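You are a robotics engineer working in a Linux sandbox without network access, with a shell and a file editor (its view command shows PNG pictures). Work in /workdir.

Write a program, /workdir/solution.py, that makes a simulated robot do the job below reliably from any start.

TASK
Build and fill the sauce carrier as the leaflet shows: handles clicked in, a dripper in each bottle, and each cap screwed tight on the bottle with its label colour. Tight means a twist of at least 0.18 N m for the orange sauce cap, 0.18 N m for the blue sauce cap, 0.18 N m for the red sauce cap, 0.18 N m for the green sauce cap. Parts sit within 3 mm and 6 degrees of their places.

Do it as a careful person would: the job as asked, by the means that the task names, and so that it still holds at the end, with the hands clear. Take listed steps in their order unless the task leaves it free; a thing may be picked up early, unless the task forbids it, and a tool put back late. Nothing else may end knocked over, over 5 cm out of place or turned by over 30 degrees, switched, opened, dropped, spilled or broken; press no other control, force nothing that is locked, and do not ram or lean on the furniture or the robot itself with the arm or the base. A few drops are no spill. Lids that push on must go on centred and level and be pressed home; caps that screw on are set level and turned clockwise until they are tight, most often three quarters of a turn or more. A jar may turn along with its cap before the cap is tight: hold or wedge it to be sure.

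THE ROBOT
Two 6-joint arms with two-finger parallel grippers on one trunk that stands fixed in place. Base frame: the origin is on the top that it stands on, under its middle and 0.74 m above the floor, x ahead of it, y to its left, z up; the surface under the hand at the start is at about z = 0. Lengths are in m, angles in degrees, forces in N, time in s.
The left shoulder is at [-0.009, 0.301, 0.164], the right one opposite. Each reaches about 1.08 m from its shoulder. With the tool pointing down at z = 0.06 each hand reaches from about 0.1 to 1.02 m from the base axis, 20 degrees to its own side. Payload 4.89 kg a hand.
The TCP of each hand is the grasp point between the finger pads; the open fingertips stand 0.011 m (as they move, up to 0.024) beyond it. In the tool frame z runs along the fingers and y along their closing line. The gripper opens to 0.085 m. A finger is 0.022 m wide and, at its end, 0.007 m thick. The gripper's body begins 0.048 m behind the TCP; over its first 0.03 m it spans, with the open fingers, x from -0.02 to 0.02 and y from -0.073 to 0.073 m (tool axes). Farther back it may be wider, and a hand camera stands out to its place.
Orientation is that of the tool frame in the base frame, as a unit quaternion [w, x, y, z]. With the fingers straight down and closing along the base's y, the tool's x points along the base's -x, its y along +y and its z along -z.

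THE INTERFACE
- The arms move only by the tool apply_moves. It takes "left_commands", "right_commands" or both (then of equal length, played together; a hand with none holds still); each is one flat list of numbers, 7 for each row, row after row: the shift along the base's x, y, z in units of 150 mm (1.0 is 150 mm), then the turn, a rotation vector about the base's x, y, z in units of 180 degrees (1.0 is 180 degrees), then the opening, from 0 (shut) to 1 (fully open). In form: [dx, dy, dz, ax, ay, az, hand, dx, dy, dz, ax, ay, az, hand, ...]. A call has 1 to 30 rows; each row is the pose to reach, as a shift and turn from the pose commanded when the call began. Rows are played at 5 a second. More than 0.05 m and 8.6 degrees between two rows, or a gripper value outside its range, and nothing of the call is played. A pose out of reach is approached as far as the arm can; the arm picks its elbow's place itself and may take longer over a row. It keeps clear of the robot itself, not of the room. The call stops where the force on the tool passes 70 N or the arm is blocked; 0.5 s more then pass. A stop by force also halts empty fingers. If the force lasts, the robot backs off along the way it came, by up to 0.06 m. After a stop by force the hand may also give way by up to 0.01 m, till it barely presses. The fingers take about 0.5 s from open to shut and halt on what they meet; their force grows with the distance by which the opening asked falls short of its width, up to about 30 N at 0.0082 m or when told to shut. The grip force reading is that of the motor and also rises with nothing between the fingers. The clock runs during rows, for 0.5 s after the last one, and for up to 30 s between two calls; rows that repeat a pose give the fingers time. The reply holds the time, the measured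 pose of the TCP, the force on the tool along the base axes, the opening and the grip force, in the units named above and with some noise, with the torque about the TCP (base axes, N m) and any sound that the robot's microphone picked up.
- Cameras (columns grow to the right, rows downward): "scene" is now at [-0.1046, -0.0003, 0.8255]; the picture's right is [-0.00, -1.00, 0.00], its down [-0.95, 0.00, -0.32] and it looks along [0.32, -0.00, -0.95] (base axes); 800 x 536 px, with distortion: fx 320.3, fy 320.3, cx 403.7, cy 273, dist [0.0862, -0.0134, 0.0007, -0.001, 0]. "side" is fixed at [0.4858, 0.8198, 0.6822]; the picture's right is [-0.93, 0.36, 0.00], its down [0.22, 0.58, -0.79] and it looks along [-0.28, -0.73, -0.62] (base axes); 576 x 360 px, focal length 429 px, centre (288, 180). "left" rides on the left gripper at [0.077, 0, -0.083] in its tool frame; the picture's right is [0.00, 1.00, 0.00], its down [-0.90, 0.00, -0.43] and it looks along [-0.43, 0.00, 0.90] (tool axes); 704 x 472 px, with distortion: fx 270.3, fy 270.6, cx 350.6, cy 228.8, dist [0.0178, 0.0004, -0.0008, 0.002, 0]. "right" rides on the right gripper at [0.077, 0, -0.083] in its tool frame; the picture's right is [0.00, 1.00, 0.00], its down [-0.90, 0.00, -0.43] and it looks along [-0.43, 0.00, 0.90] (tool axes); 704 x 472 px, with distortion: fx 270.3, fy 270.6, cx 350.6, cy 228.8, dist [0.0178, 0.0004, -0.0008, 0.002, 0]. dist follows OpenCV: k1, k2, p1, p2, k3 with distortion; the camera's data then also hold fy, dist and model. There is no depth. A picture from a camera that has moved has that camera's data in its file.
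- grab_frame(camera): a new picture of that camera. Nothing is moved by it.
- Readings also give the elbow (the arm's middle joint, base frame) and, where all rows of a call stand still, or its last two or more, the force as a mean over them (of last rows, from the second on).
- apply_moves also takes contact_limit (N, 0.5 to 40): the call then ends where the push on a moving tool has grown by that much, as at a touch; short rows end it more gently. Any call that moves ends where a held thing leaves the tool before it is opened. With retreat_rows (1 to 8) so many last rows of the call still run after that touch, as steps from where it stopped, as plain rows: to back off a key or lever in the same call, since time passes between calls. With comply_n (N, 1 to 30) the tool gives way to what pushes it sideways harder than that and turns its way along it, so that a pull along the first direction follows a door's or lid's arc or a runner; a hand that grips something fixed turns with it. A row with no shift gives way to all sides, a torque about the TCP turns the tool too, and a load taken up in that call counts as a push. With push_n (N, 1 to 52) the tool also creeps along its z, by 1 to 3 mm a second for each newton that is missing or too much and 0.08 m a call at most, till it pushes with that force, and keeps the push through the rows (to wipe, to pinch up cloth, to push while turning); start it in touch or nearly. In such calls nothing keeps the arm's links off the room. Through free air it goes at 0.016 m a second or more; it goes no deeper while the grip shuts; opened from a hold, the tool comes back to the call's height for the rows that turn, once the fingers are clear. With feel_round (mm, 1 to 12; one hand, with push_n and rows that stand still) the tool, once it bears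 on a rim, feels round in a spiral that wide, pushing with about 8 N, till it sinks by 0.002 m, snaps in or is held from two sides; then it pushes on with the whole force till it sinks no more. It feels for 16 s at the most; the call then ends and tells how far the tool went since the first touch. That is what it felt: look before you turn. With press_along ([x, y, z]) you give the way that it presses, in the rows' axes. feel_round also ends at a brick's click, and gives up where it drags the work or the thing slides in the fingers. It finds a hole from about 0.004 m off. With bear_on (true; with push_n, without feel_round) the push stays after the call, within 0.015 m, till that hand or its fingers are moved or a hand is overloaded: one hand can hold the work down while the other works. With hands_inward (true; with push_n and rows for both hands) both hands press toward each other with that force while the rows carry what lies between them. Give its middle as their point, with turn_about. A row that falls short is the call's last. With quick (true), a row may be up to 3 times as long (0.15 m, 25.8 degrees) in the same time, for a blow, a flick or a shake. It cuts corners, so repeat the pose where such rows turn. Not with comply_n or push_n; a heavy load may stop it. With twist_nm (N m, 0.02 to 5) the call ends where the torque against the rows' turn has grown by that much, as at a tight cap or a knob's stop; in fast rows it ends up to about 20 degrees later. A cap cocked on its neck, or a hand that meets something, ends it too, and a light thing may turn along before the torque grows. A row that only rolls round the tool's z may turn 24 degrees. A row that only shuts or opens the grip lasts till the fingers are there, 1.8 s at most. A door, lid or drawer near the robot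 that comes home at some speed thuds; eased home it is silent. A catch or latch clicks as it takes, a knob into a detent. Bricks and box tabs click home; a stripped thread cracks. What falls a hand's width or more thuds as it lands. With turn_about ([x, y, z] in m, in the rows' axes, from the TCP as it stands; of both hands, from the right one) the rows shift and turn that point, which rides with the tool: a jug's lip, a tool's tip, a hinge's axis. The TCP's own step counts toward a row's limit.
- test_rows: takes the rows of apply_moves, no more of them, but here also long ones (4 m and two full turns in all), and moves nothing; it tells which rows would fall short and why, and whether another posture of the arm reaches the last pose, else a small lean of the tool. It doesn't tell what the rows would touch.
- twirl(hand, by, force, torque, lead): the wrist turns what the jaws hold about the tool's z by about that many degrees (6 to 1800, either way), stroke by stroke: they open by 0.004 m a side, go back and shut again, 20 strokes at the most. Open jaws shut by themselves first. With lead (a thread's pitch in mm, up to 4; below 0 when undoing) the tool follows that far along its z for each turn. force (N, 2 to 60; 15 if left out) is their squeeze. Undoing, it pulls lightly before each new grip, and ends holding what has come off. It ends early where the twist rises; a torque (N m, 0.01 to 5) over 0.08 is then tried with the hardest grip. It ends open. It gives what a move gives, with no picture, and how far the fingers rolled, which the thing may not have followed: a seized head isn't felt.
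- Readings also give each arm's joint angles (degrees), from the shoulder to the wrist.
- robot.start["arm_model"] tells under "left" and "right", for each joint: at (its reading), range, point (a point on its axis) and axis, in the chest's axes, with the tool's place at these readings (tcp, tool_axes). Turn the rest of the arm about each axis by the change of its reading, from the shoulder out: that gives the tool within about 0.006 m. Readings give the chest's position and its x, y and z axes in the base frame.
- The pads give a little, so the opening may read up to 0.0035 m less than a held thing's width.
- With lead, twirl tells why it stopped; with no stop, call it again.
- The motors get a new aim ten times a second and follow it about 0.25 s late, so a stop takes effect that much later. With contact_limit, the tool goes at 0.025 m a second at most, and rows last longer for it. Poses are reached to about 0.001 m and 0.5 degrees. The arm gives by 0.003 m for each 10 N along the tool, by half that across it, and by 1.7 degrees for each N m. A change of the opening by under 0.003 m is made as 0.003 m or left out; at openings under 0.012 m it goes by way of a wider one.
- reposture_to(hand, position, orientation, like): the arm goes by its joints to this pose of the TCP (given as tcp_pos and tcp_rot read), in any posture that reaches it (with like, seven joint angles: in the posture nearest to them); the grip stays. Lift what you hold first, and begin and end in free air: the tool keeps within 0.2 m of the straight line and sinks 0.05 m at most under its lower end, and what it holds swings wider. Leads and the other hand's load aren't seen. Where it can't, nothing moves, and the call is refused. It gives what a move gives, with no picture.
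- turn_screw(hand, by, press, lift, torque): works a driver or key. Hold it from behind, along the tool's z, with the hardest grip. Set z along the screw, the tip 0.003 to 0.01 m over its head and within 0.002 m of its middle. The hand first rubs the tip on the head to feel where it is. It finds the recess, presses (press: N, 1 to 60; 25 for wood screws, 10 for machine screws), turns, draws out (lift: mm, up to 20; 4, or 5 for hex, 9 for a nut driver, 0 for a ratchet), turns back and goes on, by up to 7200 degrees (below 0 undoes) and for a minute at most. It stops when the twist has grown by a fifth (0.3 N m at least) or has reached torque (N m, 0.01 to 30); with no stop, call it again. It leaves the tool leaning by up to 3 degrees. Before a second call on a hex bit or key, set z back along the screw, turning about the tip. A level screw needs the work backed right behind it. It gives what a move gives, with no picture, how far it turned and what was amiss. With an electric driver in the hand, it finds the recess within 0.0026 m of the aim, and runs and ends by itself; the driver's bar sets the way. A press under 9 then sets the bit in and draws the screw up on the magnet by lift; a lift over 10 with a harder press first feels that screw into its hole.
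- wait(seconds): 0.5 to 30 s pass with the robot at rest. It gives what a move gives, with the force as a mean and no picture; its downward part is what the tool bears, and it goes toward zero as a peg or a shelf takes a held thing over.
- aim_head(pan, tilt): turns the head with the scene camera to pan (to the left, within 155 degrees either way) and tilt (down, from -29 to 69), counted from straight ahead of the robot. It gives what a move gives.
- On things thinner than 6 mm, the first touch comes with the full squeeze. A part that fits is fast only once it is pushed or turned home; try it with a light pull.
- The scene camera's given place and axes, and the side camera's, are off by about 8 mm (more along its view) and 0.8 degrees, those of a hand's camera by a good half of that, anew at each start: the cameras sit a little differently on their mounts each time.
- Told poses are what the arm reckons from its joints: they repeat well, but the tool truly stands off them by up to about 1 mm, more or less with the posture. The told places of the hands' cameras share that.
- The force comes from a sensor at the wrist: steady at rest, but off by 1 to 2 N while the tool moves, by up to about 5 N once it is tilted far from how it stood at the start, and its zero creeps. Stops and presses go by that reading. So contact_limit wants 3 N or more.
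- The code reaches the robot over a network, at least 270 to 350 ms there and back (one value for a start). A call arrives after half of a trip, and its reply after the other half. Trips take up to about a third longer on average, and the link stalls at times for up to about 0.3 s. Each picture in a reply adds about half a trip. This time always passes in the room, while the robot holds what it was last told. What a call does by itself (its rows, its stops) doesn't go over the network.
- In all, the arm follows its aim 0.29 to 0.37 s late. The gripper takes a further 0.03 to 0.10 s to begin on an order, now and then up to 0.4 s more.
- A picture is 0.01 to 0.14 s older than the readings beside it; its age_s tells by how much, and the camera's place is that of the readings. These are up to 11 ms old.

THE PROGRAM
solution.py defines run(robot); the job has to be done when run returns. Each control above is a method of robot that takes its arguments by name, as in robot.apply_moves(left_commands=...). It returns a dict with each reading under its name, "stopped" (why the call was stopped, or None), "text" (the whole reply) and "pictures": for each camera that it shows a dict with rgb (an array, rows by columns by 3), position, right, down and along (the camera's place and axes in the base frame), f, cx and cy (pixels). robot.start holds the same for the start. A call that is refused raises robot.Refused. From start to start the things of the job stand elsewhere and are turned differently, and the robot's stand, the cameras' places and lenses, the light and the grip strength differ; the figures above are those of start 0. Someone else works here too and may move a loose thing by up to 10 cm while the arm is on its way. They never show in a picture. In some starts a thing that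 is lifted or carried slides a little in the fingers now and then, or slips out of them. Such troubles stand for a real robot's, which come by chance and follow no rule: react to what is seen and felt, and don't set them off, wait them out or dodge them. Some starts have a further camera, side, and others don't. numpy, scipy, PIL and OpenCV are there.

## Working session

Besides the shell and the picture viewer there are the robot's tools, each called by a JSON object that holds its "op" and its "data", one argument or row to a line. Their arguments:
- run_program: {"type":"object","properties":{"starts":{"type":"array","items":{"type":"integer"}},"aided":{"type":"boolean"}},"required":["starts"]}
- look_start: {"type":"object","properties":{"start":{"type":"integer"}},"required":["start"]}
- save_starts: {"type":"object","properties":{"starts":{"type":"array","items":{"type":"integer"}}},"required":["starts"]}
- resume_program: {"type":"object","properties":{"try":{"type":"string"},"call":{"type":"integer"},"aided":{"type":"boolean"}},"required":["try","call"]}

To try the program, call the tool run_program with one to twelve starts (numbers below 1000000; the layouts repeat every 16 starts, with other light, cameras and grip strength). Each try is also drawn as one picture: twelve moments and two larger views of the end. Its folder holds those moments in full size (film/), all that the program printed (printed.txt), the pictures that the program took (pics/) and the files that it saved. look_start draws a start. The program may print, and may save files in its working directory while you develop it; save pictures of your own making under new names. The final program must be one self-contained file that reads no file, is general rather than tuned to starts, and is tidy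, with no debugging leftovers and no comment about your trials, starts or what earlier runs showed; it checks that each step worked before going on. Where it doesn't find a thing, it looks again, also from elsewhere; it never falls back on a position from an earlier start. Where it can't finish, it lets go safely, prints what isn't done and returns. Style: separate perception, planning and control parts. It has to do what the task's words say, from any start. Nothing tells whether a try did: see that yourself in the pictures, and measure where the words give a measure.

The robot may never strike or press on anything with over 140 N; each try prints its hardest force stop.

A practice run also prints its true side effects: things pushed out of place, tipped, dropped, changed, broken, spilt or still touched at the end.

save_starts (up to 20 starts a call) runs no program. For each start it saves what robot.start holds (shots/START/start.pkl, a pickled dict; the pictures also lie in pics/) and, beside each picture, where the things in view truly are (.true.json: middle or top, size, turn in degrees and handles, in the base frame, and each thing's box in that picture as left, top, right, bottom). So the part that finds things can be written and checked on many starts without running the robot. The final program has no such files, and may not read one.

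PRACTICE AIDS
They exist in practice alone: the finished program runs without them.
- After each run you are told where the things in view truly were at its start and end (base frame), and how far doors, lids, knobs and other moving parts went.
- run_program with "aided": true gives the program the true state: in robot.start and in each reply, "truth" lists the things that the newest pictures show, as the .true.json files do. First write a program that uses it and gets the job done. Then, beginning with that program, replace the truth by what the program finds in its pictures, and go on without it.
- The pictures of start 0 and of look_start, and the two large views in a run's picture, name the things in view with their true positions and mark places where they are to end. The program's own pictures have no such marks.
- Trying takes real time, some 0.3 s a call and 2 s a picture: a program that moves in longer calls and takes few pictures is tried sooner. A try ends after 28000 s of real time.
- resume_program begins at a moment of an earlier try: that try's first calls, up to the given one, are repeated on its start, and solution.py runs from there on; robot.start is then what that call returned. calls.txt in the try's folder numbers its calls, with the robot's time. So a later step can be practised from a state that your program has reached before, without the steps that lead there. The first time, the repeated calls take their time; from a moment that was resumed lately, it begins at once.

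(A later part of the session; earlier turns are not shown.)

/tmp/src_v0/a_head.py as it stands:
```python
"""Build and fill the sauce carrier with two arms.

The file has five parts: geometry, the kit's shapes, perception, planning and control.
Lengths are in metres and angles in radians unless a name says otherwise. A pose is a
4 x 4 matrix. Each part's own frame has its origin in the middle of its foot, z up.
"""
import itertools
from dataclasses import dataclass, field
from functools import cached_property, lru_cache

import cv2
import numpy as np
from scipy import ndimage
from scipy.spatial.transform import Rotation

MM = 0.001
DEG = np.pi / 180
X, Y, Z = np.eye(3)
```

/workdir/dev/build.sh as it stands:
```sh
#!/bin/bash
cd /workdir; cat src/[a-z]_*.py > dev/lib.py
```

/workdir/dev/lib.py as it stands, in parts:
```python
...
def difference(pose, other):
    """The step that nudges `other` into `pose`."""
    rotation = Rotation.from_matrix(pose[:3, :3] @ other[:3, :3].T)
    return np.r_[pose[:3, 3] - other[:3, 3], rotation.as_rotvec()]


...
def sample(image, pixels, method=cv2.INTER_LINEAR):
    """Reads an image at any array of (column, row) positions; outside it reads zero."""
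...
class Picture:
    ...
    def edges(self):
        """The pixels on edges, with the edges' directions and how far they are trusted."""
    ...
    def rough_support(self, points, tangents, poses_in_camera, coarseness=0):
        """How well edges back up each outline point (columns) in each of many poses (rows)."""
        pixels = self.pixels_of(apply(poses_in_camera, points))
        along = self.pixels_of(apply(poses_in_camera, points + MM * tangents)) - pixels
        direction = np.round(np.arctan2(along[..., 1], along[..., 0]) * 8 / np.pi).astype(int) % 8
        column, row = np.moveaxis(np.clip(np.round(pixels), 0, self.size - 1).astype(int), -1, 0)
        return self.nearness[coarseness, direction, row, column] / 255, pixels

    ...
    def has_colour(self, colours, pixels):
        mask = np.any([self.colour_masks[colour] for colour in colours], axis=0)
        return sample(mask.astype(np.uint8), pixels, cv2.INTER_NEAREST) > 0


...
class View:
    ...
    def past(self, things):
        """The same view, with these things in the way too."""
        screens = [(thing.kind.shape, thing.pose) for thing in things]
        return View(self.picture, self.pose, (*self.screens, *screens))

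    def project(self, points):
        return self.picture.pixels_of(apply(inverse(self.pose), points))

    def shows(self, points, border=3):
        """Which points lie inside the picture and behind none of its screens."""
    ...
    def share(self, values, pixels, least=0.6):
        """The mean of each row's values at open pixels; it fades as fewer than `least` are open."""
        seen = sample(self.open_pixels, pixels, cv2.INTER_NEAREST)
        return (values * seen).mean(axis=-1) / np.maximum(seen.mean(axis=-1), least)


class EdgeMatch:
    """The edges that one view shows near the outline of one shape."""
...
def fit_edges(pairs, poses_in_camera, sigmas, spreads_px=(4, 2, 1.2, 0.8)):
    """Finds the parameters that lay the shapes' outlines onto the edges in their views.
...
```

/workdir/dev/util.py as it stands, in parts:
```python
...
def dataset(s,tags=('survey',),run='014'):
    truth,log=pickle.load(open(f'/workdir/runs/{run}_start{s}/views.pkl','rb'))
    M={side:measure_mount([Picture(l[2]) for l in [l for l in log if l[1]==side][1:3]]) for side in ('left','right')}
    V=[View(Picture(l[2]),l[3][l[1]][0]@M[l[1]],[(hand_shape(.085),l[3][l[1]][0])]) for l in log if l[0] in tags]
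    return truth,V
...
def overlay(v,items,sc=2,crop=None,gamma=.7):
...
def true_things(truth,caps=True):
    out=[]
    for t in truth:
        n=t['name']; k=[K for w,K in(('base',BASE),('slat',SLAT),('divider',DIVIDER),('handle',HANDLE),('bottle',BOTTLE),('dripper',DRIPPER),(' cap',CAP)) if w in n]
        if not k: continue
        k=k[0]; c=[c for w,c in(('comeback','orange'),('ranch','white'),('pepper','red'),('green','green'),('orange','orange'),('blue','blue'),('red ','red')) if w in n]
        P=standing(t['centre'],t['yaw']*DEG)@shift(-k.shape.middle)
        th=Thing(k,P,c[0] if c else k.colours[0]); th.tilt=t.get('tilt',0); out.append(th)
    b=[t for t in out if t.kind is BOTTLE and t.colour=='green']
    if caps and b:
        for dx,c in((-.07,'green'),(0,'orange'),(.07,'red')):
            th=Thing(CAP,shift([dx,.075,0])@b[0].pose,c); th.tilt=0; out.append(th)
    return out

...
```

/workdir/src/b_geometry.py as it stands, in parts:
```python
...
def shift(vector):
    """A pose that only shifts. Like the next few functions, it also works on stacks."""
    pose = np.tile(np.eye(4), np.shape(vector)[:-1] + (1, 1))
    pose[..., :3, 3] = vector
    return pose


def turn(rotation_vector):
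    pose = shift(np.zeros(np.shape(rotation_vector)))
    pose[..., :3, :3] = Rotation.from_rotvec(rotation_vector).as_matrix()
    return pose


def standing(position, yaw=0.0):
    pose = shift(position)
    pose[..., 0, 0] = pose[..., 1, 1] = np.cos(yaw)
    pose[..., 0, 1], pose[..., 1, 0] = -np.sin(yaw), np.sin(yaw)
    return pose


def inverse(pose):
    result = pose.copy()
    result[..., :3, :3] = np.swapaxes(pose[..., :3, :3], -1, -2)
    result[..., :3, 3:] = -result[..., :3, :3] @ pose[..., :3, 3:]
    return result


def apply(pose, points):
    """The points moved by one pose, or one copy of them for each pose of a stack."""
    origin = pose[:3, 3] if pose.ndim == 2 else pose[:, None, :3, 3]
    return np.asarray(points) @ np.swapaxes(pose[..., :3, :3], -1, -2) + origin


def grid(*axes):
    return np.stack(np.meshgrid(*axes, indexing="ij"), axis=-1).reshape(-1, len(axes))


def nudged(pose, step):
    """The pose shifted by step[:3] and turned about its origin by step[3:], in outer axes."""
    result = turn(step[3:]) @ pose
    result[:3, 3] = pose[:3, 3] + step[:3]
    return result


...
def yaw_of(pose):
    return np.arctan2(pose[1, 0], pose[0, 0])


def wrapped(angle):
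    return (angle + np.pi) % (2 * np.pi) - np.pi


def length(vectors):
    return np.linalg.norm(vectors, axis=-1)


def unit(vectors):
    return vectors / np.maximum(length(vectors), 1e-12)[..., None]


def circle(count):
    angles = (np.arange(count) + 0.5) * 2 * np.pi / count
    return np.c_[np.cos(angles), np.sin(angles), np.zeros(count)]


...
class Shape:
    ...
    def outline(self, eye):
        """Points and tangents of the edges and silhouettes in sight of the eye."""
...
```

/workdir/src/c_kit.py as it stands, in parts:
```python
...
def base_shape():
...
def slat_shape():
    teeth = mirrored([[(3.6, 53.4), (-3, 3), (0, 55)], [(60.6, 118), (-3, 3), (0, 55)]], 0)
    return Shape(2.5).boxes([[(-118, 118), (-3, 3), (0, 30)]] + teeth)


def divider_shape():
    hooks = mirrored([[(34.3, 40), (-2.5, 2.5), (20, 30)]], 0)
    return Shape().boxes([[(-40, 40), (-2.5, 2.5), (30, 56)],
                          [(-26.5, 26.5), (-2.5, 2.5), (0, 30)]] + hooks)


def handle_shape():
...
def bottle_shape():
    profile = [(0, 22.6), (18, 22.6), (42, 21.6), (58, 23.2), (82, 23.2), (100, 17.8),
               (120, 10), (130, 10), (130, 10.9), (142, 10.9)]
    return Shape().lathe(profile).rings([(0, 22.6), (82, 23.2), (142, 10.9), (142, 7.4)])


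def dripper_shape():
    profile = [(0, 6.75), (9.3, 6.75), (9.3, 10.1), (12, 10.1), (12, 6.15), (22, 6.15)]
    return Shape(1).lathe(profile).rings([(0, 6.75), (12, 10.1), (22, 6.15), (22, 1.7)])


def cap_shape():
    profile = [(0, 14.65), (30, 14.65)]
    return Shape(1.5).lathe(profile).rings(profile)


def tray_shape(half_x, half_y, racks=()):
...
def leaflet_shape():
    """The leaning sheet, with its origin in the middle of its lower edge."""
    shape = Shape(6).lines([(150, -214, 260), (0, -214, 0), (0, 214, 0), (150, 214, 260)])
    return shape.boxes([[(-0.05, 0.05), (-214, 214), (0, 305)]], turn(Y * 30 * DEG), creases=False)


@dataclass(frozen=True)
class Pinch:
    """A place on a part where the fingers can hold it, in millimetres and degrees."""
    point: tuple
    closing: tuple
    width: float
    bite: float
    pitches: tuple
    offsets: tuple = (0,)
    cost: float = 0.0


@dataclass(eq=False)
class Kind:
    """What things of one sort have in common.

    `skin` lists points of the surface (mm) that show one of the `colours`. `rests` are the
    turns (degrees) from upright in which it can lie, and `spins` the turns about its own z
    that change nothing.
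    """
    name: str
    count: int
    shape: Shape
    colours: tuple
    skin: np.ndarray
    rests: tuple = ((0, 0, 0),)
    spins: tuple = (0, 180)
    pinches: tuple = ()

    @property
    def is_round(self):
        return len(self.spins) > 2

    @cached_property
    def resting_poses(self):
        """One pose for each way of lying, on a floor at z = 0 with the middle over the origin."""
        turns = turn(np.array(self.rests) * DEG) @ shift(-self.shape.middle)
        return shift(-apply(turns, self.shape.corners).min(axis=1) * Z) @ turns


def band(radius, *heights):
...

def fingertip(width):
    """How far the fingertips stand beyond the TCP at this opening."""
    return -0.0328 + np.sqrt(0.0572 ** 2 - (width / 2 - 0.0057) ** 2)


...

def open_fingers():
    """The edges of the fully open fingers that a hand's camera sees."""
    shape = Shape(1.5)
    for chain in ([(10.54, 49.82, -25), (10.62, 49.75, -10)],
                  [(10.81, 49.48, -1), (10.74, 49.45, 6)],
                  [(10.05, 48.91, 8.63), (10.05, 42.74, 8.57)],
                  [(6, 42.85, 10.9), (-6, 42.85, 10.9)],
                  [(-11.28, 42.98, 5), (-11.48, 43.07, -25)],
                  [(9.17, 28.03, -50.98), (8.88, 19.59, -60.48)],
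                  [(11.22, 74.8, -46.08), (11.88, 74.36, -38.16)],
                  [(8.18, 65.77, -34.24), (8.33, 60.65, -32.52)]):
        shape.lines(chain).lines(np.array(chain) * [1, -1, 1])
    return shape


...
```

```bash
cd /workdir && cat > src/e_finding.py <<'E'


# ======================================================================================
# Perception: finding things and keeping track of them
# ======================================================================================

SIGHT = 0.52
QUICK_SEARCH, THOROUGH_SEARCH = 1.2e5, 2e6


@lru_cache(maxsize=None)
def sketch_of(shape, direction):
    """About eighty outline points and their tangents, as seen from this direction."""
    points, tangents = shape.outline(shape.middle + 0.35 * unit(np.array(direction, float)))
    chosen = np.unique(np.linspace(0, len(points) - 1, 80).astype(int))
    return points[chosen], tangents[chosen]


def colour_share(view, kind, colours, poses):
    pixels = view.project(apply(poses, kind.skin * MM))
    return view.share(view.picture.has_colour(colours, pixels), pixels)


def rough_scores(view, kind, colours, poses, coarseness):
    """How well colours and edges agree with a thing in each of the poses."""
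    scores = colour_share(view, kind, colours, poses)
    scores[scores < 0.55] = 0
    eyes = apply(inverse(poses), [view.eye])[:, 0]
    directions = np.round(3 * unit(eyes - kind.shape.middle))
    for direction in np.unique(directions[scores > 0], axis=0):
        alike = np.all(directions == direction, axis=1) & (scores > 0)
        scores[alike] *= view.share(*view.picture.rough_support(
            *sketch_of(kind.shape, tuple(direction)), inverse(view.pose) @ poses[alike], coarseness))
    return scores


def likely_poses(view, kind, colours, rest, area, floor_at, effort):
    """Searches an area (middle, radius), coarse to fine, for things in one resting pose.

    The best poses come first. None come if it would take more than `effort` trials.
    """
    radius = length(apply(rest, kind.shape.corners)[:, :2]).max()
    on_end = abs(rest[2, 2]) > 0.99
    coarsest = int(np.clip(np.round(np.log2(radius / 0.02)), 1, 3))
    step = 2 * MM * 2 ** coarsest
    yaws = np.arange(0, 2 * np.pi / (len(kind.spins) if on_end else 1), step / radius)
    turns = not (kind.is_round and on_end)
    span = step * np.arange(-(area[1] // step), area[1] // step + 1)
    places = grid(span, span, [0]) + area[0] * [1, 1, 0]
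    places = places[length(places - view.eye) < SIGHT]
    around = circle(6) * radius * 0.4 + apply(rest, kind.skin * MM)[:, 2].mean() * Z
    pixels = view.project(places[:, None] + around)
    places = places[view.share(view.picture.has_colour(colours, pixels), pixels) > 0]
    states = (places[:, None] + np.outer(yaws if turns else [0], Z)).reshape(-1, 3)
    for coarseness in range(coarsest, -1, -1):
        if not 0 < len(states) < effort:
            return np.zeros((0, 4, 4))
        poses = standing(np.c_[states[:, :2], floor_at(states)], states[:, 2]) @ rest
        scores = np.concatenate([rough_scores(view, kind, colours, poses[first:first + 20000], coarseness)
                                 for first in range(0, len(poses), 20000)])
        kept = np.argsort(-scores)[:min(1000, np.sum(scores > 0.3 * kind.least_support))]
        halves = np.array([-0.5, 0.5]) * MM * 2 ** coarseness
        states = (states[kept, None] + grid(halves, halves, halves / radius if turns else [0])).reshape(-1, 3)
    return poses[kept]


def distinct(poses, points, gap, count):
    """The first few poses that put the points at least `gap` from where the earlier ones do."""
    chosen = []
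    while len(poses) and len(chosen) < count:
        chosen.append(poses[0])
        poses = poses[length(apply(poses, points) - apply(poses[0], points)).max(axis=1) > gap]
    return chosen


def tint_of(view, points):
    """The logarithms of red over green and of green over blue at these points."""
    levels = np.log(sample(view.picture.rgb, view.project(points)) + 10)
    return np.median(-np.diff(levels, axis=1), axis=0)


def sighting(view, kind, pose):
    """The thing that the view shows at about this pose, or None."""
    yaw_sigma = 0 if kind.is_round and abs(pose[2, 2]) > 0.99 else 3 * DEG
    to_camera = inverse(view.pose)
    pose = nudged(pose, fit_edges([(view, kind.shape)], lambda step: [to_camera @ nudged(pose, step)],
                                  [5 * MM, 5 * MM, 0, 0, 0, yaw_sigma], (2.5, 1.4, 0.8)))
    match = EdgeMatch(view, kind.shape, pose, 1)
    skin = apply(pose, kind.skin * MM)
    skin = skin[view.shows(skin)]
    if (match.support < kind.least_support or match.in_sight < kind.least_in_sight or len(skin) < 3
            or view.picture.has_colour(kind.colours, view.project(skin)).mean() < 0.55):
        return None
    return Thing(kind, pose, tint_of(view, skin), match.support, match.weights.sum())


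def plate_is_behind(view, base):
    """Whether the brass plate shows on the base's far edge, so that its pose is half a turn off."""
    plate = grid(np.linspace(-40, 40, 9), (-43, -40), [13]) * MM
    strips = [apply(base.pose, plate * [1, sign, 1]) for sign in (1, -1)]
    if min(view.shows(strip).mean() for strip in strips) < 0.8:
        return False
    front, back = (np.median(sample(view.picture.rgb, view.project(strip))[:, 1]) for strip in strips)
    return back > 1.2 * front


class Scene:
    """What is known of the things on the table."""

    def __init__(self):
        self.things = []

    def all_of(self, *kinds):
        return [thing for thing in self.things if thing.kind in kinds and not thing.doubted]

    def besides(self, *things):
        return [thing for thing in self.things if thing not in things and not thing.doubted]

    def missing(self, kinds):
        return [kind for kind in kinds if len(self.all_of(kind)) < kind.count]

    def floor_at(self, places):
        heights = np.zeros(len(places))
        for tray in self.all_of(BLUE_TRAY, WHITE_TRAY):
            local = apply(inverse(tray.pose), places * [1, 1, 0] + TRAY_FLOOR * Z)
            heights[tray.kind.shape.bounds.distance(local) < 0] = TRAY_FLOOR
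        return heights

    def update(self, view, kinds, effort=QUICK_SEARCH):
        """Checks the loose things that the view should show, and searches it for missing ones."""
        for kind in kinds:
            for thing in [thing for thing in self.things if thing.kind is kind and thing.loose]:
                self.check(view, thing)
            if self.missing([kind]):
                self._search(view, kind, effort)
            self._tell_sauces_apart(kind)
        for base in self.all_of(BASE):
            if not any(thing.fitted for thing in self.things) and plate_is_behind(view, base):
                base.pose = base.pose @ turn(np.pi * Z)

    def check(self, view, thing, close_up=False):
        """Corrects the thing's pose from the view, or marks it as doubted. True if it is seen."""
        view, pose = view.past(self.besides(thing)), thing.pose
        if not close_up and (length(thing.middle - view.eye) > SIGHT or EdgeMatch(
                view, thing.kind.shape, pose, 1).in_sight < thing.kind.least_in_sight + 0.15):
            return False
        if thing.loose and thing.kind in PARTS:
            pose = shift(Z * (self.floor_at(thing.middle[None]) - thing.corners[:, 2].min())) @ pose
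        seen = sighting(view, thing.kind, pose)
        if seen is None:
            near = close_up or length(thing.middle - view.eye) < 0.8 * SIGHT
            thing.doubted |= near and thing.loose and thing.kind in (BASE, *PARTS)
            return False
        if close_up or seen.extent > 0.85 * thing.extent:
            thing.pose, thing.tint, thing.extent = seen.pose, seen.tint, seen.extent
        thing.doubted = False
        return True

    def _search(self, view, kind, effort):
        found = {thing.sauce for thing in self.all_of(kind)}
        colours = [colour for colour, sauce in zip(kind.colours, SAUCES) if sauce not in found]
        floor_at = self.floor_at if kind in PARTS else lambda places: np.zeros(len(places))
        searches = [(kind.resting_poses[0], (apply(tray.pose, slot * MM), 0.01))
                    for tray in self.all_of(BLUE_TRAY) for slot in kind.rack_slots]
        searches += [(rest, (view.eye, SIGHT)) for rest in kind.resting_poses]
        for rest, area in searches:
            if not self.missing([kind]):
                return
            clear_view = view.past(self.besides())
            poses = likely_poses(clear_view, kind, colours, rest, area, floor_at, effort)
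            for spot in distinct(poses, [kind.shape.middle], 0.02, kind.count + 2):
                nearby = poses[length(apply(poses - spot, [kind.shape.middle])[:, 0]) <= 0.02]
                seen = [sighting(clear_view, kind, pose)
                        for pose in distinct(nearby, kind.shape.bounds.corners, 4 * MM, 4)]
                if any(seen):
                    self._add(max(filter(None, seen), key=lambda thing: thing.support))

    def _add(self, new):
        if not self.missing([new.kind]) or any(new.overlaps(thing) for thing in self.besides()):
            return
        alike = [thing for thing in self.things if thing.kind is new.kind]
        stale = [thing for thing in alike if thing.doubted]
        if len(alike) == new.kind.count or any(new.overlaps(thing) for thing in stale):
            self.things.remove(min(stale, key=lambda thing: length(thing.middle - new.middle)))
        self.things.append(new)

    def _tell_sauces_apart(self, kind):
        things = self.all_of(kind)
        if kind.tints and things:
            unlike = cdist([thing.tint for thing in things], kind.tints, "sqeuclidean")
            for row, column in zip(*linear_sum_assignment(unlike)):
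                things[row].sauce = SAUCES[column]
E
python - <<'E'
p='/workdir/src/a_head.py'; s=open(p).read()
s=s.replace("from scipy import ndimage\n","from scipy.optimize import linear_sum_assignment\nfrom scipy.sparse.csgraph import dijkstra\nfrom scipy.spatial.distance import cdist\n").replace("dataclass, field","dataclass")
open(p,'w').write(s)
p='/workdir/src/c_kit.py'; s=open(p).read()
a=s.index('@dataclass(frozen=True)\nclass Pinch'); b=s.index('def fingertip(')
s=s[:a]+'''@dataclass(frozen=True)
class Pinch:
    """A way to hold a part, in millimetres and degrees.

    The pads meet the part `width` apart, on either side of `point`, along `closing`. The
    fingertips reach `bite` beyond that point. The hand may lean by any of the `leans`.
    """
    point: tuple
    width: float
    bite: float
    leans: tuple
    closing: tuple = (0, 1, 0)


@dataclass(eq=False)
class Kind:
    """What things of one sort have in common.

    `skin` lists points of the surface (mm) that show one of the `colours`, and `tints` tell
    the sauces apart. `rests` are the turns (degrees) from upright in which it can lie, and
    `spins` the turns about its own z that change nothing. `rack_slots` (mm) are its places on
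    the blue tray. It counts as seen with `least_in_sight` of its outline in sight, and
    `least_support` of that on edges.
    """
    name: str
    count: int
    shape: Shape
    colours: tuple
    skin: np.ndarray
    tints: tuple = ()
    rests: tuple = ((0, 0, 0),)
    spins: tuple = (0, 180)
    rack_slots: tuple = ()
    least_in_sight: float = 0.6
    least_support: float = 0.55
    pinches: tuple = ()

    @property
    def is_round(self):
        return len(self.spins) > 2

    @cached_property
    def resting_poses(self):
        """One pose for each way of lying, on a floor at z = 0 with the middle over the origin."""
        turns = turn(np.array(self.rests) * DEG) @ shift(-self.shape.middle)
        return shift(-apply(turns, self.shape.corners).min(axis=1) * Z) @ turns


def band(radius, *heights):
    return np.vstack([circle(6) * radius + Z * height for height in heights])


ANY_SPIN = tuple(range(0, 360, 15))
SAUCES = ("orange", "blue", "red", "green")
RACKS = [[(50, 131.5), (-126, 126), (4, 18.5)], [(-12, 12), (-120, 120), (4, 18)],
         [(-95, -64.5), (-110, 110), (4, 22)]]
TRAY_FLOOR = 4 * MM

LEAFLET = Kind("leaflet", 1, leaflet_shape(), ("white",),
               apply(turn(Y * 30 * DEG), grid([0], np.linspace(-205, 205, 7), (5, 90, 180))),
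               spins=(0,), least_support=0.8)
BLUE_TRAY = Kind("blue tray", 1, tray_shape(147.5, 133, RACKS), ("slate",),
                 grid((-125, -40, 30), np.linspace(-110, 110, 6), [4]), spins=(0,), least_support=0.68)
WHITE_TRAY = Kind("white tray", 1, tray_shape(149, 120.5), ("white",),
                  grid(np.linspace(-130, 130, 5), np.linspace(-105, 105, 4), [4]),
                  least_in_sight=0.7, least_support=0.7)
BASE = Kind("base", 1, base_shape(), ("walnut",),
            np.r_[grid((-90, -30, 30, 90), (-20, 20), [12]), grid((-128, 128), (-40, 0, 40), [72])],
            least_in_sight=0.45, least_support=0.65,
            pinches=(Pinch((124.7, 0, 60), 25.2, 14, (0, 15), closing=(1, 0, 0)),))
SLAT = Kind("slat", 2, slat_shape(), ("wood",), grid((-105, -80, -30, 30, 80, 105), [0], (35, 54)),
            rests=((0, 0, 0), (90, 0, 0)), rack_slots=tuple(grid((62, 120), [0], [0])),
            least_in_sight=0.45, least_support=0.5,
            pinches=(Pinch((0, 0, 44), 6, 12, (0, 15, 30)),))
DIVIDER = Kind("divider", 3, divider_shape(), ("wood",), grid((-30, -10, 10, 30), [0], (36, 55)),
               rests=((0, 0, 0), (90, 0, 0)), rack_slots=tuple(grid([0], (-88, 0, 88), [0])),
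               least_in_sight=0.45, least_support=0.45,
               pinches=(Pinch((0, 0, 47), 5, 10, (0, 15, 30)),))
HANDLE = Kind("handle", 2, handle_shape(), ("red",),
              apply(turn(X * 90 * DEG), band(4, -11, 11)) + 66.5 * Z,
              rests=((0, 0, 0), (0, 86, 0)), rack_slots=tuple(grid([-80], (-60, 60), [0])),
              least_support=0.48, pinches=(Pinch((0, 0, 50), 62, 10, (0, 15, 30, 45)),))
BOTTLE = Kind("bottle", 4, bottle_shape(), ("orange", "white", "red", "green"),
              np.r_[band(16, 15), band(16, 92), band(11, 106)],
              tints=((0.22, 0.27), (0.06, 0.14), (0.62, 0.45), (0.02, 0.42)),
              rests=((0, 0, 0), (0, 90, 0)), spins=ANY_SPIN, least_in_sight=0.7, least_support=0.52,
              pinches=(Pinch((0, 0, 135), 22.4, 13, (0, 15, 30)), Pinch((0, 0, 66), 46.4, 14, (30, 45, 60))))
DRIPPER = Kind("dripper", 4, dripper_shape(), ("white",), np.r_[band(8, 12), band(4.5, 22)],
               rests=((0, 0, 0), (0, 108, 0), (0, 70, 0)), spins=ANY_SPIN,
               least_in_sight=0.8, least_support=0.42,
               pinches=(Pinch((0, 0, 18), 12.5, 5.5, (0,)),))
CAP = Kind("cap", 4, cap_shape(), SAUCES, np.r_[band(10, 8), band(10, 28)],
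           tints=((0.46, 0.54), (-0.4, -0.45), (1.0, 0.17), (-0.32, 0.38)),
           rests=((0, 0, 0), (0, 90, 0)), spins=ANY_SPIN, least_in_sight=0.7, least_support=0.65,
           pinches=(Pinch((0, 0, 20), 29.7, 8, (0, 15, 30, 45, 60)),))
PARTS = (BOTTLE, CAP, HANDLE, SLAT, DIVIDER, DRIPPER)
KINDS = (LEAFLET, BLUE_TRAY, WHITE_TRAY, BASE, *PARTS)


@dataclass(eq=False)
class Thing:
    """One thing, as last seen. `extent` tells how much outline that sighting rested on."""
    kind: Kind
    pose: np.ndarray
    tint: np.ndarray = None
    support: float = 0.0
    extent: float = 0.0
    sauce: str = ""
    doubted: bool = False
    fitted: bool = False

    @property
    def loose(self):
        return not self.fitted

    @property
    def middle(self):
        return apply(self.pose, self.kind.shape.middle)

    @property
    def corners(self):
        return apply(self.pose, self.kind.shape.corners)

    def distance(self, points):
        return self.kind.shape.distance(apply(inverse(self.pose), points))

    def overlaps(self, other):
        return any(a.distance(apply(b.pose, b.kind.shape.cores)).min() < -MM
                   for a, b in ((self, other), (other, self)))


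'''+s[b:]
s=s.replace("\n\n\n\n\ndef open_fingers","\n\n\ndef open_fingers")
open(p,'w').write(s)
p='/workdir/src/b_geometry.py'; s=open(p).read()
s=s.replace('''    @cached_property
    def bounds(self):''','''    @cached_property
    def cores(self):
        """Points well inside the solids."""
        return np.vstack([(solid.corners + solid.corners.mean(axis=0)) / 2 for solid in self.solids])

    @cached_property
    def bounds(self):''').rstrip()+"\n"
open(p,'w').write(s)
p='/workdir/dev/util.py'; s=open(p).read()
s=s.replace("th=Thing(k,P,c[0] if c else k.colours[0])","th=Thing(k,P,sauce=c[0] if c else '')").replace("('ranch','white')","('ranch','blue')").replace("@b[0].pose,c)","@b[0].pose,sauce=c)")
open(p,'w').write(s)
E
cat > dev/t_scene.py <<'E'
from util import *
for s in map(int,sys.argv[1:]):
    truth,V=dataset(s); T=true_things(truth); S=Scene(); ts=[]
    for v in V:
        t0=time.time(); S.update(v,KINDS); ts.append((round(time.time()-t0,1),len(S.besides())))
    print('start',s,ts,'missing',[k.name for k in S.missing(KINDS)])
    out=[]
    for t in S.things:
        c=[o for o in T if o.kind is t.kind]
        if c:
            o=min(c,key=lambda o:length(o.middle-t.middle)); d=(t.middle-o.middle)*1000
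            if length(d[:2])<1.5 and o.sauce==t.sauce and not t.doubted and t.kind is not BASE: continue
            out.append(f'{t.kind.name} {t.sauce}/{o.sauce} d{d.round(1)} yaw{wrapped(yaw_of(t.pose)-yaw_of(o.pose))/DEG:.1f} s{t.support:.2f} up{t.pose[2,2]:.1f} {t.tint} {"DOUBT"*t.doubted}')
        else: out.append(f'{t.kind.name} {(t.pose[:3,3]*1000).round()} {yaw_of(t.pose)/DEG:.1f} s{t.support:.2f}')
    print('   '+'\n   '.join(out))
E
dev/build.sh; cd dev; time python t_scene.py 0 2 3 8 9 14
```

```text
Traceback (most recent call last):
  File "/workdir/dev/t_scene.py", line 3, in <module>
    truth,V=dataset(s); T=true_things(truth); S=Scene(); ts=[]
                          ~~~~~~~~~~~^^^^^^^
  File "/workdir/dev/util.py", line 60, in true_things
    b=[t for t in out if t.kind is BOTTLE and t.colour=='green']
                                              ^^^^^^^^
AttributeError: 'Thing' object has no attribute 'colour'

real	0m1.636s
user	0m1.644s
sys	0m0.152s
```

```bash
cd /workdir/dev; sed -i "s/t.colour=='green'/t.sauce=='green'/" util.py; time python t_scene.py 0 2 3 8 9 14
```

```text
start 0 [(7.9, 5), (5.8, 4), (5.0, 8), (3.8, 12), (3.4, 14), (3.9, 16), (3.3, 17)] missing ['white tray', 'bottle', 'handle', 'divider']Traceback (most recent call last):
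  File "/workdir/dev/t_scene.py", line 13, in <module>
    out.append(f'{t.kind.name} {t.sauce}/{o.sauce} d{d.round(1)} yaw{wrapped(yaw_of(t.pose)-yaw_of(o.pose))/DEG:.1f} s{t.support:.2f} up{t.pose[2,2]:.1f} {t.tint} {"DOUBT"*t.doubted}')
                                                                                                                                                                    ~~~~~~~^~~~~~~~~~
TypeError: can't multiply sequence by non-int of type 'numpy.bool'

real	0m34.810s
user	0m35.127s
sys	0m0.437s
```

```bash
cd /workdir/dev; sed -i 's/"DOUBT"\*t.doubted/"DOUBT"*int(t.doubted)/' t_scene.py; (python t_scene.py 0 2 3 > /tmp/a.txt &  python t_scene.py 8 9 14 > /tmp/b.txt; wait); cat /tmp/a.txt /tmp/b.txt
```

```text
start 0 [(8.0, 5), (6.2, 4), (5.5, 8), (4.2, 12), (3.6, 14), (4.1, 16), (3.7, 17)] missing ['white tray', 'bottle', 'handle', 'divider']
   blue tray [287. 297.   0.] -0.1 s0.79
   dripper / d[121.7 311.7  -5.2] yaw-25.7 s0.47 up-0.3 [0.03 0.08] 
   dripper / d[ 22.6 865.7  -4.9] yaw93.0 s0.46 up0.3 [0.06 0.12] 
   dripper / d[258.5 337.7  -4. ] yaw90.0 s0.45 up1.0 [0.06 0.15] 
   leaflet [455.  -1.   0.] 0.0 s0.98
   base / d[ 1.5 -0.7  0. ] yaw-0.6 s0.79 up1.0 [0.25 0.18] 
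   cap red/red d[ 1.9 -3.7 -4. ] yaw90.0 s0.88 up1.0 [1.07 0.19] 
   handle / d[-235.8 -450.3  -35.6] yaw-42.0 s0.51 up0.1 [0.97 0.59] 
   slat / d[-102.5 -269.1   -4.5] yaw-124.4 s0.64 up1.0 [0.29 0.33] 
   bottle green/green d[ 0.9 -2.1 -4. ] yaw90.0 s0.67 up1.0 [0.03 0.69] 
   bottle orange/orange d[-1.6  0.3 -4. ] yaw90.0 s0.67 up1.0 [0.26 0.32] 
   cap blue/green d[-60.6 -30.3  -4. ] yaw90.0 s0.93 up1.0 [-0.21 -0.26] 
   slat / d[ -57.2 -733.1  -29. ] yaw90.1 s0.63 up0.0 [0.3  0.41] 
   dripper / d[-0.4  2.5 -4. ] yaw90.0 s0.51 up1.0 [0.02 0.04] 
start 2 [(4.3, 2), (5.8, 4), (5.2, 9), (2.0, 14), (4.3, 13), (1.9, 17), (1.0, 18)] missing ['blue tray', 'white tray', 'divider']
   slat / d[ 5.2 10.7 -4.5] yaw-179.2 s0.56 up1.0 [0.38 0.6 ] 
   slat / d[ 1.   3.6 -4.5] yaw-179.9 s0.81 up1.0 [0.37 0.53] 
   handle / d[-0.8  2.8 -4.1] yaw-179.9 s0.71 up1.0 [1.02 0.12] 
   handle / d[-1.   2.2 -4.1] yaw180.0 s0.67 up1.0 [1.08 0.11] 
   leaflet [457. 605.   0.] -0.2 s0.98
   base / d[-0.9  0.4  0. ] yaw0.3 s0.79 up1.0 [0.27 0.24] 
   cap red/red d[ 2.3 -3.2 -4. ] yaw90.0 s0.88 up1.0 [1.05 0.18] 
   bottle green/green d[ 0.5 -2.4 -4. ] yaw90.0 s0.74 up1.0 [0.  0.7] 
   bottle blue/blue d[ 2.2  2.8 -4. ] yaw90.0 s0.77 up1.0 [0.07 0.16] 
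   cap blue/green d[-71.6 -99.3  -4. ] yaw90.0 s0.88 up1.0 [-0.22 -0.23] 
start 3 [(6.5, 6), (5.2, 7), (3.4, 11), (1.5, 13), (1.6, 16), (1.4, 18), (0.8, 18)] missing ['blue tray', 'white tray', 'divider']
   slat / d[ -15.  -303.2   -4.5] yaw-173.7 s0.65 up1.0 [0.28 0.3 ] 
   slat / d[ 0.3  2.9 -4.5] yaw-180.0 s0.77 up1.0 [0.38 0.52] 
   dripper / d[117.1 297.4  -5.2] yaw-32.0 s0.46 up-0.3 [0.06 0.09] 
   handle / d[-1.2  3.5 -4.1] yaw-179.8 s0.65 up1.0 [1.   0.09] 
   handle / d[-1.2  1.7 -4.1] yaw-179.6 s0.63 up1.0 [1.07 0.13] 
   dripper / d[256.5 334.   -4. ] yaw90.0 s0.42 up1.0 [0.05 0.16] 
   dripper / d[ 57.5 394.3  -4.9] yaw89.4 s0.42 up0.3 [0.07 0.12] 
   leaflet [504. 150.   0.] 0.1 s0.97
   base / d[-1.   0.8  0. ] yaw0.6 s0.76 up1.0 [0.28 0.21] 
   cap red/red d[ 0.8 -3.1 -4. ] yaw90.0 s0.87 up1.0 [1.03 0.17] 
   cap orange/orange d[ 0.9  1.7 -4. ] yaw90.0 s0.87 up1.0 [0.5  0.62] 
   bottle blue/blue d[ 2.3  1.5 -4. ] yaw90.0 s0.69 up1.0 [0.06 0.14] 
   bottle green/green d[ 1.3  1.3 -4. ] yaw90.0 s0.67 up1.0 [0.04 0.53] 
   dripper / d[ 1.6  2.9 -4. ] yaw90.0 s0.61 up1.0 [0.   0.02] 
   cap blue/green d[-75.6 -33.8  -4. ] yaw90.0 s0.92 up1.0 [-0.22 -0.26] 
start 8 [(7.1, 7), (3.1, 8), (3.1, 11), (2.7, 14), (1.6, 17), (0.8, 18), (0.4, 18)] missing ['blue tray', 'handle', 'divider']
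   base / d[-0.7  1.3 -0. ] yaw-0.5 s0.79 up1.0 [0.2  0.17] 
   slat / d[ 0.3  4.1 -4.5] yaw-179.9 s0.78 up1.0 [0.32 0.49] 
   slat / d[-62.3  17.9  -4.5] yaw-179.9 s0.66 up1.0 [0.16 0.31] 
   dripper / d[118.8 344.2  -5.2] yaw-22.4 s0.46 up-0.3 [0.   0.04] 
   dripper / d[118.8 297.   -5.2] yaw-33.2 s0.49 up-0.3 [0.03 0.04] 
   dripper / d[ 18.  857.   -4.9] yaw89.6 s0.42 up0.3 [0.01 0.08] 
   leaflet [182. 628.   0.] 0.3 s0.83
   dripper / d[253.8 340.9  -4. ] yaw90.0 s0.46 up1.0 [0.02 0.12] 
   cap orange/orange d[ 0.4 -2.3 -4. ] yaw90.0 s0.90 up1.0 [0.49 0.69] 
   cap red/red d[ 0.8 -2.1 -4. ] yaw90.0 s0.88 up1.0 [1.09 0.15] 
   handle / d[-2.   3.1 -4.1] yaw0.0 s0.67 up1.0 [1.06 0.11] 
   white tray [336. -36.   0.] -180.0 s0.83
   cap blue/green d[-187.9   51.8   -4. ] yaw90.0 s0.93 up1.0 [-0.38 -0.38] 
start 9 [(8.2, 4), (7.7, 3), (5.1, 8), (3.1, 10), (5.6, 12), (4.1, 17), (1.3, 17)] missing ['white tray', 'handle', 'divider']
   blue tray [335. 851.   0.] 0.0 s0.79
   dripper / d[ 66.2 218.8  -4.9] yaw93.0 s0.45 up0.3 [0.07 0.14] 
   dripper / d[ 57.7 406.7  -4.9] yaw87.1 s0.42 up0.3 [0.1  0.15] 
   leaflet [504. 551.   0.] -0.1 s0.97
   base / d[-0.4  0.2  0. ] yaw-0.2 s0.81 up1.0 [0.27 0.23] 
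   dripper / d[ 2.7  2.8 -4. ] yaw90.0 s0.60 up1.0 [-0.01  0.06] 
   cap green/green d[-0.8 -1.3 -4. ] yaw90.0 s0.91 up1.0 [-0.31  0.42] 
   cap orange/orange d[ 1.4  1.8 -4. ] yaw90.0 s0.89 up1.0 [0.5  0.61] 
   bottle blue/blue d[ 2.3  1.  -4. ] yaw90.0 s0.69 up1.0 [0.02 0.14] 
   bottle green/green d[ 1.3  1.3 -4. ] yaw90.0 s0.68 up1.0 [-0.    0.56] 
   slat / d[-123.4 -431.1  -29. ] yaw-90.2 s0.54 up0.0 [0.26 0.41] 
   cap blue/green d[-83.7 -35.9  -4. ] yaw90.0 s0.93 up1.0 [-0.29 -0.29] 
   slat / d[  59.9 -558.3  -29. ] yaw-179.9 s0.53 up0.0 [0.36 0.54] 
start 14 [(4.3, 3), (3.3, 6), (3.6, 10), (2.3, 13), (4.2, 16), (1.2, 18), (0.8, 18)] missing ['blue tray', 'white tray', 'divider']
   base / d[1.5 1.1 0. ] yaw0.0 s0.79 up1.0 [0.23 0.16] 
   slat / d[ 1.3  2.2 -4.5] yaw-180.0 s0.78 up1.0 [0.31 0.43] 
   slat / d[-63.   -4.8  -4.5] yaw179.9 s0.73 up1.0 [0.18 0.27] 
   handle / d[-0.3  2.5 -4.1] yaw-179.9 s0.68 up1.0 [1.03 0.05] 
   dripper / d[256.1 338.   -4. ] yaw90.0 s0.45 up1.0 [0.05 0.09] 
   cap red/red d[ 1.7 -4.3 -4. ] yaw90.0 s0.86 up1.0 [0.99 0.08] 
   dripper / d[238.1 206.4  -4. ] yaw90.0 s0.43 up1.0 [-0.    0.05] 
   cap blue/green d[-158.6   -1.7   -4. ] yaw90.0 s0.89 up1.0 [-0.34 -0.38] 
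   cap orange/orange d[ 2.4  1.5 -4. ] yaw90.0 s0.90 up1.0 [0.48 0.59] 
   leaflet [506. 154.   0.] 0.2 s0.93
   bottle blue/blue d[ 3.7  1.1 -4. ] yaw90.0 s0.68 up1.0 [0.   0.06] 
   bottle orange/orange d[ 1.4  1.  -4. ] yaw90.0 s0.55 up1.0 [0.3 0.3] 
   bottle green/green d[ 2.6  1.1 -4. ] yaw90.0 s0.66 up1.0 [-0.03  0.5 ] 
   dripper / d[ 3.4  2.6 -4. ] yaw90.0 s0.62 up1.0 [-0.02 -0.  ] 
   bottle red/red d[ 0.   2.6 -4. ] yaw131.0 s0.64 up1.0 [0.39 0.17] 
   dripper / d[ 2.4  2.8 -4. ] yaw90.0 s0.51 up1.0 [-0.02 -0.  ] 
```

```bash
cd /workdir && python - <<'E'
p='/workdir/src/e_finding.py'; s=open(p).read()
a=s.index('class Scene:')
s=s[:a]+'''class Scene:
    """What is known of the things on the table."""

    def __init__(self):
        self.things = []

    def all_of(self, *kinds):
        return [thing for thing in self.things if thing.kind in kinds]

    def sure_of(self, *kinds):
        return [thing for thing in self.all_of(*kinds) if not thing.doubted]

    def besides(self, *things):
        return [thing for thing in self.all_of(*FIXTURES) + self.sure_of(*PARTS) if thing not in things]

    def missing(self, *kinds):
        return [kind for kind in kinds if len(self.sure_of(kind)) < kind.count]

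    def floor_at(self, places):
        heights = np.zeros(len(places))
        for tray in self.all_of(BLUE_TRAY, WHITE_TRAY):
            local = apply(inverse(tray.pose), places * [1, 1, 0] + TRAY_FLOOR * Z)
            heights[tray.kind.shape.bounds.distance(local) < 0] = TRAY_FLOOR
        return heights

    def haunts(self, kind):
        """The areas (middle, radius) where missing things of this kind are most likely."""
        lost = [(thing.middle, 0.13) for thing in self.all_of(kind) if thing.doubted]
        if len(self.all_of(kind)) == kind.count:
            return lost
        return [(apply(tray.pose, np.array([x, y, 0]) * MM), radius * MM)
                for tray in self.all_of(kind.tray) for x, y, radius in kind.tray_places] + lost

    def update(self, view, kinds=KINDS, widen=0.0):
        """Checks the loose things that the view should show, and searches it for missing ones."""
        for kind in kinds:
            for thing in self.all_of(kind):
                if not thing.fitted:
                    self.check(view, thing)
            for middle, radius in self.haunts(kind):
                self._search(view, kind, (middle, radius + widen), THOROUGH_SEARCH)
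            if kind.tray is None:
                self._search(view, kind, (view.eye, SIGHT), THOROUGH_SEARCH if widen else QUICK_SEARCH)
        for base in self.all_of(BASE):
            if not any(thing.fitted for thing in self.things) and plate_is_behind(view, base):
                base.pose = base.pose @ turn(np.pi * Z)

    def check(self, view, thing, close_up=False):
        """Corrects the thing's pose from the view, or marks it as doubted. True if it is seen."""
        view, pose, kind = view.past(self.besides(thing)), thing.pose, thing.kind
        distance = length(thing.middle - view.eye)
        in_sight = EdgeMatch(view, kind.shape, pose, 1).in_sight if distance < SIGHT else 0
        if in_sight < kind.least_in_sight and not close_up:
            return False
        sunk = self.floor_at(thing.middle[None])[0] - thing.corners[:, 2].min()
        sunk *= kind in PARTS and not thing.fitted
        seen = sighting(view, kind, shift(sunk * Z) @ pose)
        if seen is None:
            in_plain_view = distance < 0.8 * SIGHT and in_sight > kind.least_in_sight + 0.15
            thing.doubted |= (close_up or in_plain_view) and not thing.fitted
            return False
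        if close_up or abs(sunk) > MM or seen.extent > 0.85 * thing.extent:
            thing.pose, thing.tint, thing.extent = seen.pose, seen.tint, seen.extent
        thing.doubted = False
        return True

    def _search(self, view, kind, area, effort):
        floor_at = self.floor_at if kind in PARTS else lambda places: np.zeros(len(places))
        for rest in kind.resting_poses:
            if not self.missing(kind):
                return
            found = {thing.sauce for thing in self.sure_of(kind)}
            colours = [colour for colour, sauce in zip(kind.colours, SAUCES) if sauce not in found]
            clear_view = view.past(self.besides())
            poses = likely_poses(clear_view, kind, colours, rest, area, floor_at, effort)
            seen = []
            for spot in distinct(poses, [kind.shape.middle], 0.02, kind.count + 2):
                nearby = poses[length(apply(poses - spot, [kind.shape.middle])[:, 0]) <= 0.02]
                seen += [sighting(clear_view, kind, pose)
                         for pose in distinct(nearby, kind.shape.bounds.corners, 4 * MM, 3)]
            for thing in sorted(filter(None, seen), key=lambda thing: -thing.support):
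                self._add(thing)

    def _add(self, new):
        rivals = self.besides() if new.kind in PARTS else self.sure_of(*FIXTURES)
        if not self.missing(new.kind) or any(new.overlaps(thing) for thing in rivals):
            return
        alike = self.all_of(new.kind)
        stale = [thing for thing in alike if thing.doubted]
        if len(alike) == new.kind.count or any(new.overlaps(thing) for thing in stale):
            self.things.remove(min(stale, key=lambda thing: length(thing.middle - new.middle)))
        self.things.append(new)
        if new.kind.tints:
            alike = self.sure_of(new.kind)
            unlike = cdist([thing.tint for thing in alike], new.kind.tints, "sqeuclidean")
            for row, column in zip(*linear_sum_assignment(unlike)):
                alike[row].sauce = SAUCES[column]
'''
open(p,'w').write(s)
p='/workdir/src/c_kit.py'; s=open(p).read()
s=s.replace("""`rack_slots` (mm) are its places on
    the blue tray. It counts as seen with `least_in_sight` of its outline in sight, and
    `least_support` of that on edges.""","""Things that are hard to spot are first
    sought on their `tray`, at the `tray_places` (x, y, radius in mm). A thing counts as seen with
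    `least_in_sight` of its outline in sight, and `least_support` of that on edges.""")
s=s.replace("    rack_slots: tuple = ()\n",'    tray: "Kind" = None\n    tray_places: tuple = ()\n')
s=s.replace("rack_slots=tuple(grid((62, 120), [0], [0]))","tray=BLUE_TRAY, tray_places=((62, 0, 10), (120, 0, 10))")
s=s.replace("rack_slots=tuple(grid([0], (-88, 0, 88), [0]))","tray=BLUE_TRAY,\n               tray_places=((0, -88, 10), (0, 0, 10), (0, 88, 10))")
s=s.replace("rack_slots=tuple(grid([-80], (-60, 60), [0]))","tray=BLUE_TRAY, tray_places=((-80, -60, 10), (-80, 60, 10))")
s=s.replace("               least_in_sight=0.8, least_support=0.42,","               tray=WHITE_TRAY, tray_places=((0, 0, 160),), least_in_sight=0.8, least_support=0.45,")
s=s.replace("KINDS = (LEAFLET, BLUE_TRAY, WHITE_TRAY, BASE, *PARTS)","KINDS = FIXTURES + PARTS").replace("PARTS = (BOTTLE,","FIXTURES = (LEAFLET, BLUE_TRAY, WHITE_TRAY, BASE)\nPARTS = (BOTTLE,")
s=s.replace('''    @property
    def loose(self):
        return not self.fitted

''','').replace("spins=(0,), least_support=0.8)","spins=(0,), least_support=0.86)").replace("(-0.4, -0.45)","(-0.3, -0.32)")
open(p,'w').write(s)
E
dev/build.sh; cd dev; sed -i 's/length(d\[:2\])<1.5/length(d[:2])<2.5/' t_scene.py; (python t_scene.py 0 2 3 > /tmp/a.txt &  python t_scene.py 8 9 14 > /tmp/b.txt; wait); cat /tmp/a.txt /tmp/b.txt
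```

```text
Traceback (most recent call last):
  File "/workdir/dev/t_scene.py", line 6, in <module>
    print('start',s,ts,'missing',[k.name for k in S.missing(KINDS)])
                                                  ~~~~~~~~~^^^^^^^
  File "/workdir/dev/lib.py", line 850, in missing
    return [kind for kind in kinds if len(self.sure_of(kind)) < kind.count]
                                      ^^^^^^^^^^^^^^^^^^^^^^^^^^^^^^^^^^^^
TypeError: '<' not supported between instances of 'int' and 'builtin_function_or_method'
Traceback (most recent call last):
  File "/workdir/dev/t_scene.py", line 6, in <module>
    print('start',s,ts,'missing',[k.name for k in S.missing(KINDS)])
                                                  ~~~~~~~~~^^^^^^^
  File "/workdir/dev/lib.py", line 850, in missing
    return [kind for kind in kinds if len(self.sure_of(kind)) < kind.count]
                                      ^^^^^^^^^^^^^^^^^^^^^^^^^^^^^^^^^^^^
TypeError: '<' not supported between instances of 'int' and 'builtin_function_or_method'
```

```bash
cd /workdir/dev; sed -i 's/S.missing(KINDS)/S.missing(*KINDS)/' t_scene.py; (python t_scene.py 0 2 3 > /tmp/a.txt &  python t_scene.py 8 9 14 > /tmp/b.txt; wait); cat /tmp/a.txt /tmp/b.txt
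```

```text
start 0 [(2.3, 1), (2.5, 1), (3.2, 3), (2.3, 10), (3.1, 12), (4.8, 13), (2.9, 14)] missing ['bottle', 'handle', 'slat', 'divider', 'dripper']
   blue tray [287. 297.   0.] -0.1 s0.79
   base / d[ 1.5 -0.7  0. ] yaw-0.6 s0.79 up1.0 [0.25 0.18] 
   white tray [ 286. -284.    0.] 0.1 s0.82
   dripper / d[ 0.2 -0.5  0. ] yaw90.0 s0.51 up1.0 [0.02 0.05] DOUBT
   leaflet [455.   4.   0.] 0.1 s0.95
   bottle red/orange d[0.4 0.2 0. ] yaw90.0 s0.69 up1.0 [0.25 0.31] 
   cap blue/green d[-58.6 -30.9   0. ] yaw90.0 s0.93 up1.0 [-0.21 -0.26] 
start 2 [(2.4, 0), (2.5, 0), (3.5, 4), (2.3, 13), (4.3, 11), (1.2, 16), (0.3, 16)] missing ['handle', 'slat', 'divider']
   leaflet [457. 605.   0.] -0.2 s0.98
   blue tray [285. 900.   0.] 0.1 s0.75
   base / d[-0.9  0.4  0. ] yaw0.3 s0.79 up1.0 [0.27 0.24] 
   white tray [288. 315.   0.] -0.1 s0.75
   cap blue/green d[ -71.1 -100.     0. ] yaw90.0 s0.85 up1.0 [-0.33 -0.32] 
start 3 [(2.5, 0), (2.8, 0), (3.4, 4), (3.5, 10), (4.6, 12), (5.3, 14), (3.0, 15)] missing ['handle', 'slat', 'divider', 'dripper']
   leaflet [503. 154.   0.] 0.2 s0.97
   blue tray [335. 447.   0.] 0.1 s0.75
   base / d[-0.9  0.8  0. ] yaw0.6 s0.74 up1.0 [0.28 0.21] 
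   white tray [ 336. -134.    0.] 0.1 s0.83
   cap blue/green d[-74.8 -34.9   0. ] yaw90.0 s0.90 up1.0 [-0.22 -0.26] 
start 8 [(2.0, 1), (1.7, 1), (2.0, 4), (1.5, 11), (4.6, 13), (2.7, 14), (0.3, 15)] missing ['blue tray', 'handle', 'slat', 'divider']
   base / d[-0.7  1.3 -0. ] yaw-0.5 s0.79 up1.0 [0.2  0.17] 
   leaflet [503. 254.   0.] -0.0 s0.96
   white tray [336. -36.   0.] -180.0 s0.83
   cap blue/green d[-187.9   51.8   -4. ] yaw90.0 s0.93 up1.0 [-0.38 -0.38] 
start 9 [(3.2, 1), (3.2, 1), (3.1, 4), (1.6, 11), (0.9, 13), (0.8, 16), (0.3, 16)] missing ['handle', 'slat', 'divider']
   blue tray [335. 851.   0.] 0.0 s0.79
   leaflet [503. 554.   0.] 0.2 s0.97
   base / d[-0.4  0.2  0. ] yaw-0.2 s0.81 up1.0 [0.27 0.23] 
   white tray [337. 266.   0.] -0.2 s0.85
   cap blue/green d[-82.8 -37.2   0. ] yaw90.0 s0.91 up1.0 [-0.29 -0.29] 
start 14 [(2.9, 1), (2.4, 1), (2.8, 2), (2.4, 10), (5.2, 11), (4.5, 14), (0.3, 15)] missing ['blue tray', 'handle', 'slat', 'divider']
   base / d[1.5 1.1 0. ] yaw0.0 s0.79 up1.0 [0.23 0.16] 
   white tray [ 338. -135.    0.] 180.0 s0.82
   cap blue/green d[-158.6   -1.7   -4. ] yaw90.0 s0.89 up1.0 [-0.34 -0.38] 
   leaflet [506. 154.   0.] 0.2 s0.93
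```

```bash
cd /workdir/dev; cat > /tmp/dbg.py <<'E'
import sys; sys.path.insert(0,'/workdir/dev')
from util import *
ims=[]
for s in (0,3,8):
    truth,V=dataset(s); T=true_things(truth)
    hs=[t.pose[:3,3] for t in T if t.kind is HANDLE]; x0,y0=hs[0][0]-.205,np.mean(hs,0)[1]-.3
    P=shift([.285+x0,y0+.3,0]); k=BLUE_TRAY
    for v in V[:2]:
        L=likely_poses(v,k,k.colours,k.resting_poses[0],(v.eye,SIGHT),lambda p:0*p[:,0],2e6)
        print(s,[rough_scores(v,k,k.colours,P[None],c).round(2) for c in range(4)],len(L),rough_scores(v,k,k.colours,L[:3],0),[difference(l,P)/U for l in L[:1]],EdgeMatch(v,k.shape,P,1).in_sight)
        t=sighting(v,k,P); print(t and (t.support,difference(t.pose,P)/U))
    ims.append(overlay(V[1],[(k.shape,P)],2,(150,30,550,330)))
Image.fromarray(np.hstack(ims[:2])).save('/workdir/pics/v.png')
E
python /tmp/dbg.py
```

```text
0 [array([0.85]), array([0.91]), array([0.94]), array([0.97])] 1000 [0.82 0.8  0.8 ] [array([-0.41,  0.91,  0.  ,  0.  ,  0.  , -0.29])] 0.8132716049382716
(np.float64(0.7950049064697783), array([ 0.54,  2.16,  0.  ,  0.  ,  0.  , -0.07]))
0 [array([0.83]), array([0.88]), array([0.94]), array([0.99])] 1000 [0.63 0.63 0.62] [array([7.19, 0.12, 0.  , 0.  , 0.  , 0.29])] 1.0
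(np.float64(0.7635644923582477), array([-0.36,  0.73,  0.  ,  0.  ,  0.  , -0.06]))
3 [array([0.81]), array([0.9]), array([0.94]), array([0.96])] 1000 [0.65 0.65 0.64] [array([ 7.84,  1.33,  0.  ,  0.  ,  0.  , -0.29])] 0.8214285714285714
(np.float64(0.7742439017322367), array([ 0.54,  1.86,  0.  ,  0.  ,  0.  , -0.06]))
3 [array([0.81]), array([0.87]), array([0.92]), array([0.99])] 1000 [0.62 0.61 0.6 ] [array([ 9.49,  2.26,  0.  ,  0.  ,  0.  , -0.29])] 0.9895522388059701
(np.float64(0.7585197605859187), array([ 0.25,  1.45,  0.  ,  0.  ,  0.  , -0.01]))
8 [array([0.89]), array([0.93]), array([0.95]), array([0.98])] 1000 [0.67 0.66 0.66] [array([ 8.57,  1.41,  0.  ,  0.  ,  0.  , -0.29])] 0.82
(np.float64(0.797073460569751), array([-0.35,  0.32,  0.  ,  0.  ,  0.  ,  0.07]))
8 [array([0.84]), array([0.88]), array([0.93]), array([0.98])] 1000 [0.65 0.65 0.63] [array([9.92, 0.06, 0.  , 0.  , 0.  , 0.29])] 1.0
(np.float64(0.8134018623517871), array([-0.13,  0.24,  0.  ,  0.  ,  0.  ,  0.15]))
```

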